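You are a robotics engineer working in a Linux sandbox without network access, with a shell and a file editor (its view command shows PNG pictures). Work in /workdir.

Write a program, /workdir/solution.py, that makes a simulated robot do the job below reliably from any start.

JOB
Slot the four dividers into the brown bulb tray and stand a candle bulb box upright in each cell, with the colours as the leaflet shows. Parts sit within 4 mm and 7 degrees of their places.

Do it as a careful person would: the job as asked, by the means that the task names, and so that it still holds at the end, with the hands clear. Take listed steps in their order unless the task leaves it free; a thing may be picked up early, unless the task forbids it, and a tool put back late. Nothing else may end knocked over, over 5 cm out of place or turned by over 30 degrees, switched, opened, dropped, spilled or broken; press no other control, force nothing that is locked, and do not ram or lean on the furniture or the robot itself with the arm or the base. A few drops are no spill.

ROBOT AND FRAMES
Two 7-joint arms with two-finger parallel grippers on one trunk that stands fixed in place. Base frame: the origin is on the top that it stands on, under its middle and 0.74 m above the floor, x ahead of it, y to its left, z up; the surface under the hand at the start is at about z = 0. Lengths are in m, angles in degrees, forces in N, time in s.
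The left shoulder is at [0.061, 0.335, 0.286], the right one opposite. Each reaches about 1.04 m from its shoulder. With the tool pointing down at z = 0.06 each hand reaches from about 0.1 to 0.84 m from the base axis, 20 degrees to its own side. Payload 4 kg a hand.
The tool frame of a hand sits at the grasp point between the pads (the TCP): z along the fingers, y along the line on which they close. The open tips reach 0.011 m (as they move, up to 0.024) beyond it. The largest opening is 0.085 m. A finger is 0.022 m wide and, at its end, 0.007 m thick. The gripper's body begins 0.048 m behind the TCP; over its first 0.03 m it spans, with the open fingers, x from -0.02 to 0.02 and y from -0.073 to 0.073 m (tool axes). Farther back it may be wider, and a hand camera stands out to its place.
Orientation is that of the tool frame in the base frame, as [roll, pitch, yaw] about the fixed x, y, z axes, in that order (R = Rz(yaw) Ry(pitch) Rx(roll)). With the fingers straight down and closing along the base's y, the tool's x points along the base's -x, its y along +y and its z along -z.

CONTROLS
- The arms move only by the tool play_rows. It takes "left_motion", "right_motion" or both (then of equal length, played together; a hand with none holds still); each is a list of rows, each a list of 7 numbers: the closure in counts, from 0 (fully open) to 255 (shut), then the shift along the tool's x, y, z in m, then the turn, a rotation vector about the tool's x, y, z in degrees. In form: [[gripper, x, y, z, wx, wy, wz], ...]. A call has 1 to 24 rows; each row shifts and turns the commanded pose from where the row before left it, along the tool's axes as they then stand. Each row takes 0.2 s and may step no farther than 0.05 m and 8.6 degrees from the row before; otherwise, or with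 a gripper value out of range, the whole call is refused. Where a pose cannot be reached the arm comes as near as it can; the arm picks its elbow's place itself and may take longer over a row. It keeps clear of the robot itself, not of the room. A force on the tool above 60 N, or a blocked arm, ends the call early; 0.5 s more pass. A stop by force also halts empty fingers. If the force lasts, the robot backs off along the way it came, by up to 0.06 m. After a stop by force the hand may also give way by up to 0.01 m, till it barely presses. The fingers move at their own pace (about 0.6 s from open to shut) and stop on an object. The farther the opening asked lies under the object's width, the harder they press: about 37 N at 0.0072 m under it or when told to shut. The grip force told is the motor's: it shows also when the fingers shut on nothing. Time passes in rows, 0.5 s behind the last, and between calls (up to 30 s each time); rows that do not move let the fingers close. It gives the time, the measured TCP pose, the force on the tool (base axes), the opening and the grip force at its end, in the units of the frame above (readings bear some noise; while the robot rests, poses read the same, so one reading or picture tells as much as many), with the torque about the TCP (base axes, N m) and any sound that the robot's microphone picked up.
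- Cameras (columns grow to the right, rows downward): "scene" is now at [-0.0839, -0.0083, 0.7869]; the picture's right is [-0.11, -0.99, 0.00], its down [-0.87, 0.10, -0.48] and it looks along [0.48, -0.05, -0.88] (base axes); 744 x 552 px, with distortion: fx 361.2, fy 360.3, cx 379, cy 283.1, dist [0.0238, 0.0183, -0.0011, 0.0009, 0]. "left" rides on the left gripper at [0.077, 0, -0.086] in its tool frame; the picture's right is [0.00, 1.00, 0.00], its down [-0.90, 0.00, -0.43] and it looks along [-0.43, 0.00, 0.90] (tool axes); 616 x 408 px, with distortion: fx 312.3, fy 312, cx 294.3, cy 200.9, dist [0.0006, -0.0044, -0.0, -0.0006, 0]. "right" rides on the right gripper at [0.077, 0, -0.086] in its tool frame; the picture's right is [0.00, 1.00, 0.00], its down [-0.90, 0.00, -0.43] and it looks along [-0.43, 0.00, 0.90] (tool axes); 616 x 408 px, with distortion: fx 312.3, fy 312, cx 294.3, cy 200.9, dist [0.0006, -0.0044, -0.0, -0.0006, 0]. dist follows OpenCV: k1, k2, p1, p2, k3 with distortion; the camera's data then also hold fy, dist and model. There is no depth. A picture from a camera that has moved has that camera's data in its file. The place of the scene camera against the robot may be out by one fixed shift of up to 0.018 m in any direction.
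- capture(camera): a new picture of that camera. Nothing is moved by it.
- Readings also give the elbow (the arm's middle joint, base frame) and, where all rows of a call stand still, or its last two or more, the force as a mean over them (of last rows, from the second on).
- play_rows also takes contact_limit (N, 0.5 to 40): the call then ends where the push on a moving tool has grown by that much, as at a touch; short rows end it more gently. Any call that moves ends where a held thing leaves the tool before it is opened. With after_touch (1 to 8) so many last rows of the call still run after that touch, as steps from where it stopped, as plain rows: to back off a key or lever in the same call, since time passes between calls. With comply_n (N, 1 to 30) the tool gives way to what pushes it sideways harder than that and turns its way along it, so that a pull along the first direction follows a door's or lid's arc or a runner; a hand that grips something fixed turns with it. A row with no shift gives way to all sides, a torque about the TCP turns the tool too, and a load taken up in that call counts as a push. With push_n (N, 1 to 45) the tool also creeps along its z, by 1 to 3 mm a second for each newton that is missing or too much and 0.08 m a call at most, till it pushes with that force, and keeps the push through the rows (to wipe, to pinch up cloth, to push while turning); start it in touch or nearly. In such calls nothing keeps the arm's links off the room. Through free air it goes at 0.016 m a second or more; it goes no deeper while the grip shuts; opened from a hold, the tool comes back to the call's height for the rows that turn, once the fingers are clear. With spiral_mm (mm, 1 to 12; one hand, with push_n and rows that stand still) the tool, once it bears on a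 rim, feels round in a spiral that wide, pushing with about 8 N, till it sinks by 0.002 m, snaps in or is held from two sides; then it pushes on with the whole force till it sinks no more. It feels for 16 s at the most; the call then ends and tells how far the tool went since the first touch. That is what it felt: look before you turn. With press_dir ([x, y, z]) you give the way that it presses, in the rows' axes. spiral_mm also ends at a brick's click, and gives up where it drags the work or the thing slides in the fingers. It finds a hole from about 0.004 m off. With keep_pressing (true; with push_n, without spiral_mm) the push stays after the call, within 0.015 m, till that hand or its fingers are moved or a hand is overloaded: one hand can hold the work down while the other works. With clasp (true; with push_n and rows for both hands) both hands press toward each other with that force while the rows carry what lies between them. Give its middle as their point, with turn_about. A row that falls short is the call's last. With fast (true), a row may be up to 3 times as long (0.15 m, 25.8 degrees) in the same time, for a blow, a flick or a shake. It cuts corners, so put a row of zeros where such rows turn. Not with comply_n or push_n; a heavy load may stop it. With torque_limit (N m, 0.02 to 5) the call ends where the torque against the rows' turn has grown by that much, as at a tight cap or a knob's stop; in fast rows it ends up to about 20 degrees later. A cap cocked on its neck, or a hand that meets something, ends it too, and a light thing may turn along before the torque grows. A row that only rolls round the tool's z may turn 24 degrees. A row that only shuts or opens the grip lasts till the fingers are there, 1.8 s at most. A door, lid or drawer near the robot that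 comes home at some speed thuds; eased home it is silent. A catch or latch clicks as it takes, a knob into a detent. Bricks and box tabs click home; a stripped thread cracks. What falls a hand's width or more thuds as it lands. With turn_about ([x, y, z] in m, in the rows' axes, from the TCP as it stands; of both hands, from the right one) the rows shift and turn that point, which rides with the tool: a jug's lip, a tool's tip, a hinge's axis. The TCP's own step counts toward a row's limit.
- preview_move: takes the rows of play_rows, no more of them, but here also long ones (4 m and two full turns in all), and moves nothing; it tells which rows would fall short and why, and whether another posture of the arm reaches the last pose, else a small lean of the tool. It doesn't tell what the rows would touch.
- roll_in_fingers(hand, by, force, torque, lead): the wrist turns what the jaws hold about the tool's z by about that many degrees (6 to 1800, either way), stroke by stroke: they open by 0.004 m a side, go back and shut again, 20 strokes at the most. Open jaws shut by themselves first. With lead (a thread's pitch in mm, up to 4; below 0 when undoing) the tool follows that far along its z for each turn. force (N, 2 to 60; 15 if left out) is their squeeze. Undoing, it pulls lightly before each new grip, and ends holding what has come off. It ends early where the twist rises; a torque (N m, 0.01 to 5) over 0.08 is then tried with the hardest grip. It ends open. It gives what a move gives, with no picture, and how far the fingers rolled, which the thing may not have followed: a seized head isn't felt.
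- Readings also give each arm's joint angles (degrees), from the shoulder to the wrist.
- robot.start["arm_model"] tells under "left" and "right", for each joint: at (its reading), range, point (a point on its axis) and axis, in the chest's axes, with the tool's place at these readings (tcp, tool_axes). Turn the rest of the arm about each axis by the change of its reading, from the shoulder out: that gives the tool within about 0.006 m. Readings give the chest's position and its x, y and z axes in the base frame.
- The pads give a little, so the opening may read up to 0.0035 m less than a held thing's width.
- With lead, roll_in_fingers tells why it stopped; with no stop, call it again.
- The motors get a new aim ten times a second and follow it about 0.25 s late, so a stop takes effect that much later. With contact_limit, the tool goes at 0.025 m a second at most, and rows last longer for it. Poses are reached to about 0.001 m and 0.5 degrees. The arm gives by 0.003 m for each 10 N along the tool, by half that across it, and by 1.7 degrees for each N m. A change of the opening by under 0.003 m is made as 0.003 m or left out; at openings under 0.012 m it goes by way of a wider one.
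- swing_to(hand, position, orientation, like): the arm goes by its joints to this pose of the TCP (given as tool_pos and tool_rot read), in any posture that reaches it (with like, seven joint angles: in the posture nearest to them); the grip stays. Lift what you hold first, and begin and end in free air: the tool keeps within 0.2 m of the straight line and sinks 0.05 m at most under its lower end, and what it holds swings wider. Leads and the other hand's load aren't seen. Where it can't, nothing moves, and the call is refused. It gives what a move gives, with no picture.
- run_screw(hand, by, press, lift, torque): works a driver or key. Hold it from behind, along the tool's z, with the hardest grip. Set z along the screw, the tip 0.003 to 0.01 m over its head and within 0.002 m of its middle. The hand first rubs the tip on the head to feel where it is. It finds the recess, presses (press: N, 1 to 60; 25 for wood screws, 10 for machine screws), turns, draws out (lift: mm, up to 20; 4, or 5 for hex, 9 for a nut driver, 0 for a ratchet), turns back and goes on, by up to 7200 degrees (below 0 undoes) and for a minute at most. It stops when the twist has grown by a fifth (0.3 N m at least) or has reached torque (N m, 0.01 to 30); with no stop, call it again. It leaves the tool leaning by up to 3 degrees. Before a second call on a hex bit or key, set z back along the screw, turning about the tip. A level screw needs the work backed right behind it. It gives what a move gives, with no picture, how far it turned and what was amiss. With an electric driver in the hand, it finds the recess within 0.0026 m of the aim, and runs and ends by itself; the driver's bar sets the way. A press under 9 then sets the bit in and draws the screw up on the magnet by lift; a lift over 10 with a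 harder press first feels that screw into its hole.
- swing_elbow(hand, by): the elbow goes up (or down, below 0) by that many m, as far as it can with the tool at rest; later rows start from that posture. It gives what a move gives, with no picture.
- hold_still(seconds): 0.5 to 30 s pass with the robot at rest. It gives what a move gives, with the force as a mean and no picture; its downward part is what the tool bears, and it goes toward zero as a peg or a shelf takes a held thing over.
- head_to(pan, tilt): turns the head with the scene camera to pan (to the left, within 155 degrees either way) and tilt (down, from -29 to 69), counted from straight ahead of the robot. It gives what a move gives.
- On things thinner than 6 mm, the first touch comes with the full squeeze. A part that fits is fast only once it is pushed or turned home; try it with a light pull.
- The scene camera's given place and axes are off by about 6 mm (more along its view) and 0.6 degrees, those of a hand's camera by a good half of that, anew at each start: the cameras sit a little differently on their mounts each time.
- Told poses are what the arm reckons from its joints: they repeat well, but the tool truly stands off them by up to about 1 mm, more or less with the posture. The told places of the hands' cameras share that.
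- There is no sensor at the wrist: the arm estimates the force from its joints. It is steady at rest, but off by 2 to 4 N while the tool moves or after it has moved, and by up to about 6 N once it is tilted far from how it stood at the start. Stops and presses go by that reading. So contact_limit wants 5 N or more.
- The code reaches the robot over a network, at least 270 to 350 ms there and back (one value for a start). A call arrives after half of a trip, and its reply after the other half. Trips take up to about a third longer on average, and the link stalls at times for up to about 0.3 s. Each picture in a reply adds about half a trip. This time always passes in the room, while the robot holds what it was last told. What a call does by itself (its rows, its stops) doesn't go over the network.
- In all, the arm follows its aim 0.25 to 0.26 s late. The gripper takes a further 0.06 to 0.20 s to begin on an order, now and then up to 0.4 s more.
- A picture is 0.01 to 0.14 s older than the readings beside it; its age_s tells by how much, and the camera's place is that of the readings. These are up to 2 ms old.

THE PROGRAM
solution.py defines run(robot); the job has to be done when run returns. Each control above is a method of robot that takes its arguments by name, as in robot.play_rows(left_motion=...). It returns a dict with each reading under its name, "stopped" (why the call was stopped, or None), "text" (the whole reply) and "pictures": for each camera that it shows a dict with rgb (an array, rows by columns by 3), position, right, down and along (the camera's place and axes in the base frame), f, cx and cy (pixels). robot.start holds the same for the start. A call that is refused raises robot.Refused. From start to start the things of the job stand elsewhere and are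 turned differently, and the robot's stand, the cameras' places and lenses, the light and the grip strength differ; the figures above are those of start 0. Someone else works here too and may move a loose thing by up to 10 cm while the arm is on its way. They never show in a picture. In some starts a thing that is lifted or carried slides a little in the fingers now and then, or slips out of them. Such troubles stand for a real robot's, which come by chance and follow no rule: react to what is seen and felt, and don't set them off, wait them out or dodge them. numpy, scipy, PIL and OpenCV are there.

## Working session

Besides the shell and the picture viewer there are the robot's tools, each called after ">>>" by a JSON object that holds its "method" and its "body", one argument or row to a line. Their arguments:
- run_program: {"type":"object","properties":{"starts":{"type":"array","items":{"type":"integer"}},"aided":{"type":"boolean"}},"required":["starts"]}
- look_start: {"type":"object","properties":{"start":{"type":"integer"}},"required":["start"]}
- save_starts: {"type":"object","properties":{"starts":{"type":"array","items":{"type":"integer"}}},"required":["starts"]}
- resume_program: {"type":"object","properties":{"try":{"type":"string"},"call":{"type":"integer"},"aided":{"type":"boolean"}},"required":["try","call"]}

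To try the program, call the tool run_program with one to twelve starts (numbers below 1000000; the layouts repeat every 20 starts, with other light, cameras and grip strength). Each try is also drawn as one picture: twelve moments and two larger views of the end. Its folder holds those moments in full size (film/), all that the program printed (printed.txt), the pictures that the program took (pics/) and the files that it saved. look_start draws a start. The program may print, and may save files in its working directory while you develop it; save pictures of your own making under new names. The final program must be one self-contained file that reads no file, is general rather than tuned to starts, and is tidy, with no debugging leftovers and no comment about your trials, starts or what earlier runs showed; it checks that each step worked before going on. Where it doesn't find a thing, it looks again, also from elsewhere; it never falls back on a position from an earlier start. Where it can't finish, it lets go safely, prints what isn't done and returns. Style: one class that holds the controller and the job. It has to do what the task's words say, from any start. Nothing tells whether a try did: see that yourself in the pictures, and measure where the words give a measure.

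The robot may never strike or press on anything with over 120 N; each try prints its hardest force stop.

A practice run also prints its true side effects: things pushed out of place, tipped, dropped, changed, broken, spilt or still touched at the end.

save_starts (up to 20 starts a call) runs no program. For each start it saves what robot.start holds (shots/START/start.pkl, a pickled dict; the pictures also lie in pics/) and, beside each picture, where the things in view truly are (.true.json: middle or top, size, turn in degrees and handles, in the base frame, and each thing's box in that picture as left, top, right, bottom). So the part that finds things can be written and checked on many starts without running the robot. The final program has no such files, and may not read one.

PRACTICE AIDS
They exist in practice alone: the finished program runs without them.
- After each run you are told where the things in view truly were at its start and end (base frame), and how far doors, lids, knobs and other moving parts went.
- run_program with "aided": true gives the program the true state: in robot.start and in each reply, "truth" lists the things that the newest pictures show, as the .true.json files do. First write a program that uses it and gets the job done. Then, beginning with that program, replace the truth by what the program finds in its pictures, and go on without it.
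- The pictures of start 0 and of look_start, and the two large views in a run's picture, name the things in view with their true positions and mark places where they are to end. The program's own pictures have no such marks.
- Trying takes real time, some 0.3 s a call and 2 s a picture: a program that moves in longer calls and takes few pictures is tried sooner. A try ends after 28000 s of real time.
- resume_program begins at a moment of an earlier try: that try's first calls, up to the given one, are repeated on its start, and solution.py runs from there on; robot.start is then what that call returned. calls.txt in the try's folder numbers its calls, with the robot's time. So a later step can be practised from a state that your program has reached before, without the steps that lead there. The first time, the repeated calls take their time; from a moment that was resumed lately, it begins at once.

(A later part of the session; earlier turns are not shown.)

```bash
cd /workdir; sed -n 1,620p solution.py
```

```text
"""Slot four dividers into the bulb tray and stand a candle bulb box in each cell.

Lengths are in metres and angles in radians unless a name or a call says degrees.
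A pose is a 4 x 4 matrix in the base frame.
"""
import contextlib
import itertools
from collections import Counter
from types import SimpleNamespace as Record

import cv2
import numpy as np
from scipy import ndimage, optimize, spatial
from scipy.sparse import csgraph
from scipy.spatial.transform import Rotation

HANDS = ("left", "right")
UP = np.array([0.0, 0.0, 1.0])

# The parts. The tray's frame lies on the bench under its middle, y along its length.
BOX = np.array([0.038, 0.038, 0.100])
CARD = 0.003
DIVIDER_HEIGHT = 0.058
DIVIDER_LENGTH = {"long": 0.191, "short": 0.082}
TRAY = np.array([0.091, 0.179, 0.071])
TRAY_FLOOR = 0.013
BOARD = np.array([0.1595, 0.2495, 0.009])
PITCH = np.array([0.044, 0.044])
RACK = np.array([0.100, 0.160, 0.026])
RACK_FLOOR = 0.010
RACK_SLOTS = (-0.06, -0.02, 0.02, 0.06)
# The slopes and heights at which a fallen divider rests: on the bench, the rack, a neighbour or the tray.
RESTING_POSES = ((0, 0.002), (0.55, 0.018), (0, 0.028), (0.72, 0.044), (0, 0.072))
SHEET = np.array([0.420, 0.297])
PANEL_MIDDLE = np.array([0.0, -0.126, 0.064])
PANEL_PITCH = 0.031
# How far above its place a part may stand and count as seated.
SEATED = 0.003
COLOURS = ("blue", "green", "orange")
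WALL_BESIDE_TRAY = 0.595
# The middle and the half size, in the tray's frame, of the part of the bench on which things are set down.
WORK_AREA = ((-0.05, -0.09), (0.27, 0.48))

# Cells are (row, column): the back row is 0, and columns count from the right.
CELLS = list(itertools.product(range(2), range(4)))
FILLING_ORDER = [(0, 0), (0, 1), (0, 2), (0, 3), (1, 0), (1, 2), (1, 1), (1, 3)]
SLOTS = {"long divider": ("long", 0), "middle divider": ("short", 0),
         "left divider": ("short", 1), "right divider": ("short", -1)}

# The robot.
FULL_OPENING = 0.085
CARD_GRIP = 0.021
# The fingers stop just above the long divider, so a short one drops the rest of the way.
STOP_SHORT = {"long": -0.003, "short": CARD_GRIP + 0.0015}
WRIST_TO_TCP = 0.3095
UPPER_ARM, FOREARM = 0.4208, 0.3143
MEETING_PLACES = ((0.35, 0.17, 0.24), (0.3, 0.05, 0.28), (0.38, -0.05, 0.28))
ALL_ROUND = np.radians(np.arange(0, 360, 45))

# Raised where a step did not work out; the job then looks again and retries.
Trouble = RuntimeError


def pose(position=(0, 0, 0), turn=(0, 0, 0)):
    """A pose from a position and a rotation vector or matrix."""
    result = np.eye(4)
    result[:3, 3] = position
    result[:3, :3] = turn if np.ndim(turn) == 2 else Rotation.from_rotvec(turn).as_matrix()
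    return result


def upright(x, y, z, yaw):
    return pose((x, y, z), (0, 0, yaw))


def inverse(frame):
    return pose(-frame[:3, :3].T @ frame[:3, 3], frame[:3, :3].T)


def apply(frame, points):
    return np.asarray(points) @ frame[:3, :3].T + frame[:3, 3]


def shifted(frame, shift):
    return pose(frame[:3, 3] + shift, frame[:3, :3])


def apart(a, b):
    """The distance between two poses as seen from above."""
    return np.linalg.norm(a[:2, 3] - b[:2, 3])


def heading(frame):
    return np.arctan2(frame[1, 0], frame[0, 0])


def is_tilted(thing):
    return thing.pose[2, 2] < 0.93


def slope_of(divider):
    """The angle at which a fallen divider rises towards its top edge."""
    return np.arctan2(divider.pose[2, 2], divider.pose[2, 1])


def turn_of(frame):
    return Rotation.from_matrix(frame[:3, :3]).as_rotvec()


def tool_down(position, facing, lean=0.0):
    """Fingers down, the camera looking towards `facing`, the tips leaning that way by `lean`."""
    return pose(position, (0, 0, facing)) @ pose(turn=(0, np.pi - lean, 0))


def tip_reach(opening):
    """How far the finger tips stand beyond the TCP."""
    return 0.0255 - 0.0135 * (opening / FULL_OPENING) ** 2.7


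def spin(axis, angles):
    """Rotation matrices about one unit axis, one for each angle."""
    k = np.cross(np.eye(3), axis)
    angles = np.asarray(angles)[..., None, None]
    return np.eye(3) + np.sin(angles) * k + (1 - np.cos(angles)) * (k @ k)


def unit(vectors):
    return vectors / np.linalg.norm(vectors, axis=-1, keepdims=True)


def wrapped(angle, period=2 * np.pi):
    return (angle + period / 2) % period - period / 2


def roll_pitch_roll(turns):
    """The angles about z, y and z again that make up each rotation matrix."""
    return np.c_[np.arctan2(turns[:, 1, 2], turns[:, 0, 2]), np.arccos(np.clip(turns[:, 2, 2], -1, 1)),
                 np.arctan2(turns[:, 2, 1], -turns[:, 2, 0])]


# ---------------------------------------------------------------------- pictures

def undistorted(picture):
    """The picture as a pinhole camera would take it, and that camera's matrix."""
    lens = np.array([[picture["f"], 0, picture["cx"]],
                     [0, picture.get("fy", picture["f"]), picture["cy"]], [0, 0, 1.0]])
    distortion = np.array(picture.get("dist", np.zeros(5)), float)
    return cv2.undistort(np.ascontiguousarray(picture["rgb"]), lens, distortion).astype(np.float32), lens


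def bench_grey(image):
    """The colour cast and the brightness of the grey that fills most of a picture."""
    pixels = cv2.resize(image, None, fx=0.125, fy=0.125, interpolation=cv2.INTER_AREA).reshape(-1, 3) + 1
    pixels = pixels[pixels.mean(1) >= np.percentile(pixels.mean(1), 45)]
    tint = np.log(pixels / pixels.mean(1, keepdims=True))
    cast = np.zeros(3)
    for width in (0.12, 0.08, 0.05, 0.04, 0.04):
        weight = np.exp(-np.sum((tint - cast) ** 2, 1) / (2 * width ** 2)) + 1e-9
        cast = weight @ tint / weight.sum()
    return np.exp(cast), weight @ pixels.mean(1) / weight.sum()


def colour_maps(image):
    """How much each pixel of a balanced picture looks like each material, from 0 to 1."""
    logs = np.log(cv2.GaussianBlur(image, (0, 0), 0.8) + 0.04)
    red, yellow = logs[..., 0] - logs[..., 1], logs[..., 1] - logs[..., 2]

    def above(value, softness=0.08):
        return np.clip(0.5 + value / softness, 0, 1)

    lit = above(logs.max(2) + 1.7, 0.3)
    maps = {"blue": above(-0.16 - yellow, 0.12) * above(0.05 - red),
            "green": above(-0.13 - red, 0.14) * above(yellow - 0.04),
            "orange": (above(red - np.minimum(0.19 + 0.36 * yellow, 0.46)) * above(yellow - 0.25)
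                       * above(0.8 - red))}
    maps["brown"] = above(yellow - 0.15) * above(red - 0.05) * above(0.6 - red) * (1 - maps["orange"])
    maps["paper"] = above(logs[..., 1] - 0.05, 0.3) * above(red + yellow - 0.05) * above(0.2 - yellow)
    maps["card"] = above(logs[..., 1] + 0.25, 0.3) * above(red + yellow - 0.07) * above(0.2 - yellow)
    return {name: share * lit for name, share in maps.items()}


def project(view, points):
    """The pixels of points; those behind the camera land far outside the picture."""
    seen = apply(inverse(view.pose), points) @ view.lens.T
    return np.where(seen[..., 2:] > 0.01, seen[..., :2] / np.maximum(seen[..., 2:], 0.01), -1e4)


def on_level(view, pixels, height):
    """Where the rays through pixels meet a level plane."""
    pixels = np.asarray(pixels, float)
    rays = np.concatenate([pixels, np.ones_like(pixels[..., :1])], -1) @ np.linalg.inv(view.lens).T
    rays = rays @ view.pose[:3, :3].T
    return view.pose[:3, 3] + rays * (height - view.pose[2, 3]) / np.minimum(rays[..., 2:], -1e-3)


def sample(image, pixels, outside=0.0):
    """The picture's values at an array of pixels."""
    flat = pixels.reshape(-1, pixels.shape[-2], 2).astype(np.float32)
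    values = cv2.remap(image, flat, None, cv2.INTER_LINEAR, borderValue=(outside,) * 4)
    return values.reshape(pixels.shape[:-1] + image.shape[2:])


def in_sight(view, points, blocks=()):
    """Which points lie inside the picture with neither the robot nor a block before them."""
    pixels = project(view, points)
    depths = apply(inverse(view.pose), points)[..., 2]
    seen = sample(view.nearness, pixels.reshape(1, -1, 2), 1e3).reshape(depths.shape) * np.abs(depths) < 1
    return seen & unblocked(view.pose, points, blocks)


def unblocked(camera, points, blocks):
    """Which points have no block between them and a camera."""
    seen = np.ones(np.shape(points)[:-1], bool)
    for frame, size in blocks:
        eye, local = apply(inverse(frame), camera[:3, 3]), apply(inverse(frame), points)
        half, ray = np.asarray(size) / 2 - 0.0003, local - eye + 1e-12
        enter = ((-half * np.sign(ray) - eye) / ray).max(-1)
        leave = ((half * np.sign(ray) - eye) / ray).min(-1)
        seen &= (enter > leave) | (enter > 1) | (leave < 0)
    return seen


# ---------------------------------------------------------------------- shapes

CORNERS = np.array(list(itertools.product((-0.5, 0.5), repeat=3)))
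LATTICE = np.array(list(itertools.product(np.linspace(-0.5, 0.5, 8), repeat=3)))


def standing(size, foot=0.0, x=0.0, y=0.0):
    """A block (pose, size) with its underside at the given height."""
    return pose((x, y, foot + size[2] / 2)), np.asarray(size, float)


def placed(frame, blocks):
    return [(frame @ block, size) for block, size in blocks]


def blocks_of(things, but=()):
    return [(thing.pose, thing.size) for thing in things if not any(thing is other for other in but)]


def line(start, end, width=0.0, piece=0.0153):
    """A straight edge, or a cut edge of card of some width, as rows of (start, end, width)."""
    count = max(round(np.linalg.norm(np.subtract(end, start)) / piece), 1)
    stops = np.linspace(start, end, count + 1)
    return np.c_[stops[:-1], stops[1:], np.full(count, width)]


def block_edges(block, top=0.015, rest=0.015):
    """A block's edges, cut into pieces of one length round its top and of another elsewhere."""
    corners = apply(block[0], CORNERS * block[1])
    pairs = [(i, i + bit) for i in range(8) for bit in (1, 2, 4) if not i & bit]
    return np.vstack([line(corners[i], corners[j], piece=top if i & 1 else rest) for i, j in pairs])


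def silhouette(view, blocks, corner=(0, 0), shape=None):
    """The mask of blocks in the picture, or in a window of it."""
    mask = np.zeros(shape or view.image.shape[:2], np.uint8)
    for frame, size in blocks:
        pixels = project(view, apply(frame, CORNERS * size))
        if pixels.min() < -5e3:
            pixels = project(view, apply(frame, LATTICE * size))
            pixels = pixels[np.abs(pixels).max(1) < 5e3]
        if len(pixels) > 2:
            cv2.fillConvexPoly(mask, cv2.convexHull(np.int32((pixels - corner) * 8)), 1, shift=3)
    return mask


def match_silhouette(view, evidence, blocks, frames, reach):
    """Slides a shape over the bench from each of the frames; gives the best (score, frame)."""
    best = (-1.0, frames[0])
    for frame in frames:
        shape = placed(frame, blocks)
        pixels = np.vstack([project(view, apply(block, CORNERS * size)) for block, size in shape])
        scale = view.lens[0, 0] / np.linalg.norm(frame[:3, 3] - view.pose[:3, 3])
        rim, slide = int(0.006 * scale) + 2, int(reach * scale) + 1
        corner = np.floor(pixels.min(0)) - rim
        width, height = np.int32(pixels.max(0) - corner) + rim + 2
        if max(width, height) > 900:
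            continue
        inside = silhouette(view, shape, corner, (height, width))
        around = cv2.dilate(inside, np.ones((2 * rim + 1,) * 2, np.uint8)) - inside
        template = np.float32(inside / max(inside.sum(), 1) - 0.7 * around / max(around.sum(), 1))
        window = cv2.warpAffine(evidence, np.c_[np.eye(2), slide - corner],
                                (int(width) + 2 * slide, int(height) + 2 * slide))
        _, score, _, at = cv2.minMaxLoc(cv2.matchTemplate(window, template, cv2.TM_CCORR))
        if score > best[0]:
            middle = (frame @ blocks[0][0])[:3, 3]
            moved = on_level(view, project(view, middle) + np.subtract(at, slide), middle[2])
            best = (score, shifted(frame, moved - middle))
    return best


# ---------------------------------------------------------------------- fitting edges

def edge_candidates(view, frame, lines, reach):
    """Looks across each line for edges, or for the flutes of a cut edge of card.

    Gives the lines' normals in the picture, and the offsets along them and the strengths
    of the likeliest candidates.
    """
    start, end = project(view, apply(frame, lines[:, :3])), project(view, apply(frame, lines[:, 3:6]))
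    normals = unit((end - start)[:, ::-1] * [1, -1])
    offsets = np.arange(-reach - 6, reach + 6.1, 0.5)
    along = np.linspace(start, end, 16, endpoint=False).swapaxes(0, 1) + (end - start)[:, None] / 32
    patch = sample(view.image, along[:, :, None] + offsets[:, None] * normals[:, None, None])
    level = ndimage.gaussian_filter1d(patch.mean((1, 3)), 6, axis=1) + 0.25
    slope = ndimage.gaussian_filter1d(patch.mean(1), 1.3, axis=1, order=1) * 2
    tone = slope.mean(2, keepdims=True)
    response = np.linalg.norm(tone + 2.5 * (slope - tone), axis=2) / level / 0.08
    cut = lines[:, 6] > 0
    if cut.any():
        middles = (lines[cut, :3] + lines[cut, 3:6]) / 2
        aside = unit(np.cross(UP, lines[cut, 3:6] - lines[cut, :3])) * lines[cut, 6:]
        span = project(view, apply(frame, middles + aside)) - project(view, apply(frame, middles))
        width = np.maximum(np.abs(np.sum(span * normals[cut], 1)), 2)[:, None, None]
        window = np.exp(-(np.subtract.outer(offsets, offsets) / (0.45 * width)) ** 2)
        ripple = ndimage.gaussian_filter1d(patch[cut].mean(3), 0.8, axis=1, order=1).std(1) / level[cut]
        ripple = (window @ ripple[..., None])[..., 0] / window.sum(2)
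        response[cut] = np.maximum(ripple - np.percentile(ripple, 15, axis=1)[:, None], 0) / 0.01
    before, here, after = response[:, 11:-13], response[:, 12:-12], response[:, 13:-11]
    peaks = np.where((here > before) & (here >= after), here, 0)
    places = offsets[12:-12] + 0.25 * (after - before) / np.maximum(2 * here - before - after, 1e-9)
    best = np.argsort(-peaks, axis=1)[:, :int(reach / 4) + 2]
    peaks = np.take_along_axis(peaks, best, 1)
    places = np.where(peaks > 0, np.take_along_axis(places, best, 1), 0)
    return normals, places, peaks ** 2 / (peaks ** 2 + 0.5 * peaks + 0.5)


def fit(views, shape, frame, freedom, hidden_by=()):
    """Moves a shape until its lines lie on the edges in the views.

    `freedom` holds the likely errors along and about the frame's axes. Gives the pose, the
    share of the visible lines that found an edge, their number, and what each was matched to.
    """
    freedom = np.asarray(freedom, float)
    moves = np.diag(freedom)[freedom > 0]
    middles = (shape.lines[:, :3] + shape.lines[:, 3:6]) / 2
    random = np.random.default_rng(0)
    change = np.zeros(len(moves))

    def moved(amounts):
        return frame @ pose(*np.split(amounts @ moves, 2))

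    for stage in range(3):
        now, parts = moved(change), []
        for view in views:
            ends = apply(now, shape.lines[:, :6].reshape(-1, 2, 3))
< truncated lines 349-360 >
... parts:
            part.normals, part.places, part.strengths = edge_candidates(
                part.view, now, shape.lines[part.index], reach)
        slopes = np.vstack([np.einsum("npk,nk->np", part.slopes, part.normals) for part in parts])
        places, strengths = (np.vstack([getattr(part, name) for part in parts])
                             for name in ("places", "strengths"))

        depths = np.concatenate([np.linalg.norm(apply(now, middles[part.index]) - part.view.pose[:3, 3], axis=1)
                                 for part in parts])
        play = 0.0004 * views[0].lens[0, 0] / depths[:, None]

        def votes(steps, tolerance):
            misses = places - (steps @ slopes.T)[..., None]
            return strengths * np.exp(-0.5 * misses ** 2 / (tolerance ** 2 + play ** 2))

        steps = np.zeros((1, len(moves)))
        for scatter in ((1.2, 0.5, 0.2, 0.08), (0.3, 0.1), ())[stage]:
            noise = random.normal(size=(150 * len(moves), len(moves))) * scatter
            steps = np.vstack([steps, steps[random.integers(len(steps), size=len(noise))] + noise])
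            score = votes(steps, max(0.3 * scatter * spread, 0.6)).max(2).sum(1)
            steps = steps[np.argsort(0.3 * np.sum((change + steps) ** 2, 1) - score)[:12]]
        step = steps[0]
        for tolerance in (1.1, 0.8, 0.6, 0.6, 0.6):
            weights = votes(step, tolerance)
            targets, weights = np.sum(weights * places, 1) / (weights.sum(1) + 1e-9), weights.max(1)
            normal = slopes.T * weights @ slopes + 0.3 * np.eye(len(moves))
            step = np.linalg.solve(normal, slopes.T @ (weights * targets) - 0.3 * change)
        change = change + step
    cuts = np.cumsum([len(part.index) for part in parts])[:-1]
    for part, target, weight in zip(parts, np.split(targets, cuts), np.split(weights, cuts)):
        part.points, part.weights = middles[part.index], weight
        part.pixels = part.pixels + target[:, None] * part.normals
    return Record(pose=moved(change), support=weights.mean(), count=len(weights), parts=parts)


def best_fit(views, shape, starts, freedom, hidden_by=(), merit=lambda found: found.support):
    """The best of the fits that begin at several poses."""
    return max((fit(views, shape, start, freedom, hidden_by) for start in starts), key=merit)


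def tray_shape():
    """The flutes on the rim, which show a little off the middle of each wall."""
    x, y = (TRAY[:2] - CARD) / 2 - [0, 0.00045]
    rim = [line((side * x, -y, TRAY[2]), (side * x, y, TRAY[2]), CARD) for side in (-1, 1)]
    rim += [line((side * 0.006, end * y, TRAY[2]), (side * (x - CARD), end * y, TRAY[2]), CARD)
            for side in (-1, 1) for end in (-1, 1)]
    return Record(lines=np.vstack(rim) - [0.0006, 0.0005, 0, 0.0006, 0.0005, 0, 0],
                  blocks=[standing(TRAY), standing(BOARD)])


def board_shape():
    lines = block_edges(standing(BOARD))
    return Record(lines=lines[np.minimum(lines[:, 2], lines[:, 5]) > BOARD[2] / 2], blocks=tray_shape().blocks)


def leaflet_shape():
    """The outlines of the sheet and of its picture of the tray from above."""
    lines = []
    for middle, size, piece in (((0, 0, SHEET[1] / 2), SHEET, 0.03), (PANEL_MIDDLE, (0.128, 0.066), 0.015)):
        corners = apply(SHEET_POSE, middle + CORNERS[[0, 1, 3, 2, 0]] * (0, *size))
        lines += [line(start, end, piece=piece) for start, end in zip(corners, corners[1:])]
    return Record(lines=np.vstack(lines), blocks=[(SHEET_POSE @ pose((0.003, 0, SHEET[1] / 2)), (0.004, *SHEET))])


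def divider_shape(kind):
    """The flutes along the top and the outline of both faces; x runs along the divider."""
    size = np.array([DIVIDER_LENGTH[kind], CARD, DIVIDER_HEIGHT])
    x, y, z = size / 2
    if kind == "long":
        blocks = [(np.eye(4), size - [0.02, 0, 0]), standing((*size[:2], 0.023), z - 0.023)]
        half = [(x, z, x, z - 0.023), (x - 0.01, z - 0.023, x - 0.01, 0.006 - z)]
        half += [(slot, z - 0.006, slot, 0) for slot in (0.0018, PITCH[1] - 0.0018, PITCH[1] + 0.0018)]
    else:
        blocks = [(np.eye(4), size)]
        half = [(x, z, x, 0.006 - z), (0.0018, 0, 0.0018, 0.006 - z)]
    level = [(0.005, z, x, z), (0.005, -z, blocks[0][1][0] / 2 - 0.004, -z)]
    outline = [line((end * x0, side * y, z0), (end * x1, side * y, z1), piece=piece)
               for strokes, piece in ((half, 0.01), (level, 0.02)) for x0, z0, x1, z1 in strokes
               for end in (-1, 1) for side in (-1, 1)]
    top = line((-x, 0, z), (x, 0, z), CARD)
    return Record(lines=np.vstack([top, *outline]), blocks=blocks, size=size, top=Record(lines=top, blocks=[]))


def solid_shape(block, top, rest):
    return Record(lines=block_edges(block, top, rest), blocks=[block])


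SHEET_POSE = pose((0, 0, 0.005), (0, np.radians(30), 0))
PANEL = apply(SHEET_POSE, [PANEL_MIDDLE + PANEL_PITCH * np.array([0, column - 1.5, 0.5 - row])
                           for row, column in CELLS])
TRAY_SHAPE, BOARD_SHAPE, LEAFLET_SHAPE = tray_shape(), board_shape(), leaflet_shape()
MOUNTED_TRAY_SHAPE = Record(lines=np.vstack([TRAY_SHAPE.lines, BOARD_SHAPE.lines]), blocks=TRAY_SHAPE.blocks)
RACK_SHAPE, BOX_SHAPE = solid_shape(standing(RACK), 0.013, 0.025), solid_shape((np.eye(4), BOX), 0.0095, 0.02)
SQUEEZED_BOX_SHAPE = solid_shape((np.eye(4), BOX - [0, 0.0012, 0]), 0.0095, 0.02)
DIVIDER_SHAPES = {kind: divider_shape(kind) for kind in DIVIDER_LENGTH}
BENCH = np.stack(np.meshgrid(np.arange(-0.14, 0.62, 0.02), np.arange(-0.8, 0.36, 0.02), [0.0]), -1)[:, :, 0]
CAMERA_MOUNT = pose((0.077, 0, -0.086), Rotation.from_euler("xyz", (-25.5, 0, 90), degrees=True).as_matrix())


# ---------------------------------------------------------------------- finding things in one view

def likely_places(view, evidence, heights, blur, least):
    """Places on the bench above which the evidence is strong at all the heights, best first."""
    step = 0.005
    grid = np.stack(np.meshgrid(np.arange(-0.3, 0.8, step), np.arange(-0.85, 0.7, step), [0.0]), -1)[:, :, 0]
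    score = np.mean([sample(evidence, project(view, grid + height * UP)) for height in heights], 0)
    score = ndimage.gaussian_filter(score, blur / step)
    peaks = (score == ndimage.maximum_filter(score, int(2 * blur / step) + 3)) & (score > least)
    return grid[peaks][np.argsort(-score[peaks])][:16]


def find_leaflet(view):
    """The pose of the leaflet that shows eight coloured cells on white paper, or None."""
    ring = [(0, y, z) for y in np.linspace(-0.05, 0.05, 4) for z in (-0.042, 0.042)]
    ring += [(0, y, z) for y in (-0.072, 0.073) for z in (-0.02, 0.02)]
    places = np.array(list(itertools.product(np.arange(0.25, 0.8, 0.007), np.arange(-0.5, 0.5, 0.007), [0])))
    coloured = cv2.blur(sum(view.colours[colour] for colour in COLOURS), (3, 3))
    best = (0.3, None)
    for yaw in np.radians(np.arange(-40, 41, 8)):
        turned = upright(0, 0, 0, yaw)
        cells = sample(coloured, project(view, places[:, None] + apply(turned, PANEL)))
        paper = sample(view.colours["paper"],
                       project(view, places[:, None] + apply(turned @ SHEET_POSE, PANEL_MIDDLE + ring)))
        score = cells.mean(1) ** 2 * paper.mean(1)
        if score.max() > best[0]:
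            best = (score.max(), shifted(turned, places[score.argmax()]))
    if best[1] is None:
        return None
    found = fit([view], LEAFLET_SHAPE, best[1], (0.012, 0.008, 0, 0, 0, 0.07))
    return found.pose if found.support > 0.45 else None


def find_brown(view, shape, hidden=()):
    """The poses at which a brown thing's shape fits the picture, with their scores, best first."""
    evidence = view.colours["brown"] * (1 - silhouette(view, hidden))
    found = [match_silhouette(view, evidence, shape.blocks,
                              [upright(*place, yaw) for yaw in np.radians(np.arange(-90, 90, 7.5))], 0.05)
             for place in likely_places(view, evidence, [0.02], 0.03, 0.2)[:6]]
    return sorted(found, key=lambda entry: -entry[0])


def fit_fallen(views, kind, place, hidden_by):
    """The lying or leaning divider that fits the views best near a place; its y axis points upwards."""
    shape, evidence, fits = DIVIDER_SHAPES[kind], views[0].colours["card"], []
    for slope, height in RESTING_POSES:
        frames = [upright(*place[:2], height, yaw) @ pose(turn=(np.pi / 2 - slope, 0, 0))
                  for yaw in np.radians(np.arange(0, 360 if slope else 180, 7.5))]
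        start = match_silhouette(views[0], evidence, shape.blocks, frames, 0.05)[1]
        for turn in (0, np.pi):
            found = fit(views, shape, start @ pose(turn=(0, turn, 0)), (0.004, 0.005, 0.004, 0.1, 0.05, 0.05),
                        hidden_by)
            face = apply(found.pose, LATTICE * shape.blocks[0][1] * 0.9)
            seen = [in_sight(view, face, hidden_by) for view in views]
            filled = sum(sample(view.colours["card"], project(view, face)[None])[0] @ shown
                         for view, shown in zip(views, seen)) / (np.sum(seen) + len(face) / 4)
            fits.append(Record(kind=kind, pose=found.pose, size=shape.size,
                               score=found.support * filled * (found.pose[2, 1] > 0.4)))
    return max(fits, key=lambda divider: divider.score)


def colour_cover(view, colour, frame, hidden_by):
    """The share of a box that is in plain sight, and the share of that which has its colour."""
    points = apply(frame, LATTICE * (BOX - 0.004))
    points[::3, 2] = points[:, 2].max()
    pixels = project(view, points)[None]
    own = sample(view.colours[colour], pixels)[0]
    others = sum(sample(view.colours[other], pixels)[0] for other in COLOURS if other != colour)
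    seen = in_sight(view, points, hidden_by) * np.clip(1 - others, 0, 1)
    return seen.mean(), own @ seen / (seen.sum() + 1e-6)


def fit_box(view, colour, place, hidden_by):
    """The box of a colour that fits the picture best near a place on the bench."""
    frames = [upright(*place[:2], BOX[2] / 2, yaw) for yaw in np.radians(np.arange(0, 90, 11.25))]
    others = sum(view.colours[other] for other in COLOURS if other != colour)
    covered = view.nearness * apply(inverse(view.pose), frames[0][:3, 3])[2] > 1
    evidence = np.maximum(view.colours[colour], 0.4 * np.maximum(others, covered))
    outlines = (BOX_SHAPE.blocks, [standing((*BOX[:2], 0.001), BOX[2] / 2)])
    starts = [match_silhouette(view, evidence - 0.4, blocks, frames, 0.025)[1] for blocks in outlines]
    found = best_fit([view], BOX_SHAPE, starts, (0.003, 0.003, 0, 0, 0, 0.2), hidden_by,
                     lambda found: found.support * colour_cover(view, colour, found.pose, hidden_by)[1])
    seen, filled = colour_cover(view, colour, found.pose, hidden_by)
    distance = np.linalg.norm(found.pose[:3, 3] - view.pose[:3, 3])
    return Record(kind=colour, pose=found.pose, size=BOX, support=found.support, seen=seen, filled=filled,
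                  doubt=distance / (found.support * seen * filled + 1e-6) ** 2, age=0)


def find_boxes(view, hidden_by, explained):
    """The bulb boxes that stand on the bench, other than those that are explained."""
    boxes = []
    for colour in COLOURS:
        fresh = view.colours[colour] * (1 - silhouette(view, explained))
        places = likely_places(view, fresh, BOX[2] * np.array([0.1, 0.4, 0.7, 0.9, 1, 1]), 0.009, 0.4)
        candidates = [fit_box(view, colour, place, hidden_by) for place in places
                      if in_sight(view, place + [[0, 0, 0.03], [0, 0, 0.09]], hidden_by).any()]
        for box in sorted(candidates, key=lambda box: box.doubt):
            mask = silhouette(view, [(box.pose, BOX)]) > 0
            if (all(apart(box.pose, other.pose) > 0.036 for other in boxes) and box.seen > 0.55
                    and box.filled > 0.55 and box.support > 0.5 and fresh[mask].mean() > 0.25):
                boxes.append(box)
                fresh[mask] = 0
    return boxes


class BulbTrayJob:
    """The controller of both arms and the job that they do."""

    def __init__(self, robot):
        self.robot = robot
        self.readings = robot.start
        self.arms = {hand: self.read_arm_model(hand) for hand in HANDS}
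        self.aim = {hand: self.tool(hand) for hand in HANDS}
        self.opening = {hand: FULL_OPENING for hand in HANDS}
        self.closure = {hand: 0 for hand in HANDS}
        self.squeeze = {hand: 0.0035 for hand in HANDS}
        self.load = {hand: None for hand in HANDS}
        self.mounts = {"scene": np.eye(4), "left": CAMERA_MOUNT, "right": CAMERA_MOUNT}
        self.casts = {camera: [] for camera in self.mounts}
        self.wall = self.arms["right"].shoulder[1] - 0.15
        self.tray = self.rack = self.leaflet = None
        self.pattern = {}
        self.boxes, self.dividers, self.seated = [], [], {}
        self.unseen = np.ones(BENCH.shape[:2])

    # ------------------------------------------------------------------ arm model

    def read_arm_model(self, hand):
        start = self.robot.start
        model = start["arm_model"][hand]
        chest = pose(start["chest position"], np.array(start["chest axes"]).T)
        points, axes = apply(chest, model["point"]), unit(np.array(model["axis"]) @ chest[:3, :3].T)
        tool_axes = Rotation.from_matrix(np.array(model["tool_axes"]).T).as_matrix()
        tool = chest @ pose(model["tcp"], tool_axes)
        links = [UP, points[3] - points[1], points[5] - points[3], tool[:3, 2]]
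        signs = np.ones(7)
        signs[::2] = [np.sign(axis @ link) for axis, link in zip(axes[::2], links)]
        return Record(at=np.radians(model["at"]), limits=np.radians(model["range"]), points=points,
                      axes=axes, tool=tool, signs=signs,
                      shoulder=np.r_[points[0, :2], points[1, 2]])

    def forward(self, hand, joints):
        """Tool poses, joint points and joint axes for rows of joint angles."""
        arm = self.arms[hand]
        turn, shift = np.tile(np.eye(3), (len(joints), 1, 1)), np.zeros((len(joints), 3))
        points, axes = [], []
        for i, (point, axis) in enumerate(zip(arm.points, arm.axes)):
            points.append(turn @ point + shift)
            axes.append(turn @ axis)
            turn = turn @ spin(axis, joints[:, i] - arm.at[i])
            shift = points[-1] - turn @ point
        tools = np.tile(np.eye(4), (len(joints), 1, 1))
        tools[:, :3, :3], tools[:, :3, 3] = turn, shift
        return tools @ arm.tool, np.stack(points, 1), np.stack(axes, 1)

    def track(self, hand, joints, goals, steps=4):
        """The least change of each posture that brings the tool to its goal, and whether it does."""
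        goals = np.broadcast_to(goals, (len(joints), 4, 4))
        for _ in range(steps):
            tools, points, axes = self.forward(hand, joints)
            turn = goals[:, :3, :3] @ tools[:, :3, :3].swapaxes(1, 2)
            error = np.c_[goals[:, :3, 3] - tools[:, :3, 3], Rotation.from_matrix(turn).as_rotvec()]
```

```bash
cd /workdir; head -70 runs/030_start119/calls.txt
```

```text
1 0.9 s play_rows
2 2.3 s play_rows
3 5.1 s swing_to
4 7.9 s swing_to
5 10.6 s swing_to
6 13.0 s swing_to
7 14.4 s head_to
8 14.7 s capture
9 17.2 s swing_to
10 19.6 s swing_to
11 20.0 s capture
12 22.1 s swing_to
13 22.4 s capture
14 26.8 s swing_to
15 27.2 s capture
16 33.2 s swing_to
17 33.6 s capture
18 39.3 s swing_to
19 39.9 s capture
20 43.5 s swing_to
21 43.8 s capture
22 52.3 s swing_to
23 52.6 s capture
24 59.6 s swing_to
25 62.2 s swing_to
26 64.9 s swing_to
27 67.2 s swing_to
28 67.5 s capture
29 69.7 s swing_to
30 70.1 s capture
31 77.9 s swing_to
32 85.5 s swing_to
33 85.8 s capture
34 90.1 s swing_to
35 90.4 s capture
36 96.4 s swing_to
37 96.7 s capture
38 99.9 s swing_to
39 100.3 s capture
40 108.3 s swing_to
41 108.6 s capture
42 113.2 s swing_to
43 114.6 s head_to
44 115.0 s capture
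45 119.0 s swing_to
46 119.3 s capture
47 125.7 s swing_to
48 126.1 s capture
49 135.3 s swing_to
50 136.7 s head_to
51 137.0 s capture
52 140.4 s swing_to
53 140.8 s capture
54 144.5 s swing_to
55 144.8 s capture
56 148.4 s play_rows
57 151.5 s swing_to
58 153.4 s play_rows
59 154.7 s head_to
60 155.0 s capture
61 157.2 s head_to
62 157.6 s capture
63 161.1 s swing_to
64 161.5 s capture
65 164.7 s swing_to
66 165.2 s capture
67 168.0 s swing_to
68 168.4 s capture
69 174.5 s swing_to
70 174.9 s capture
```

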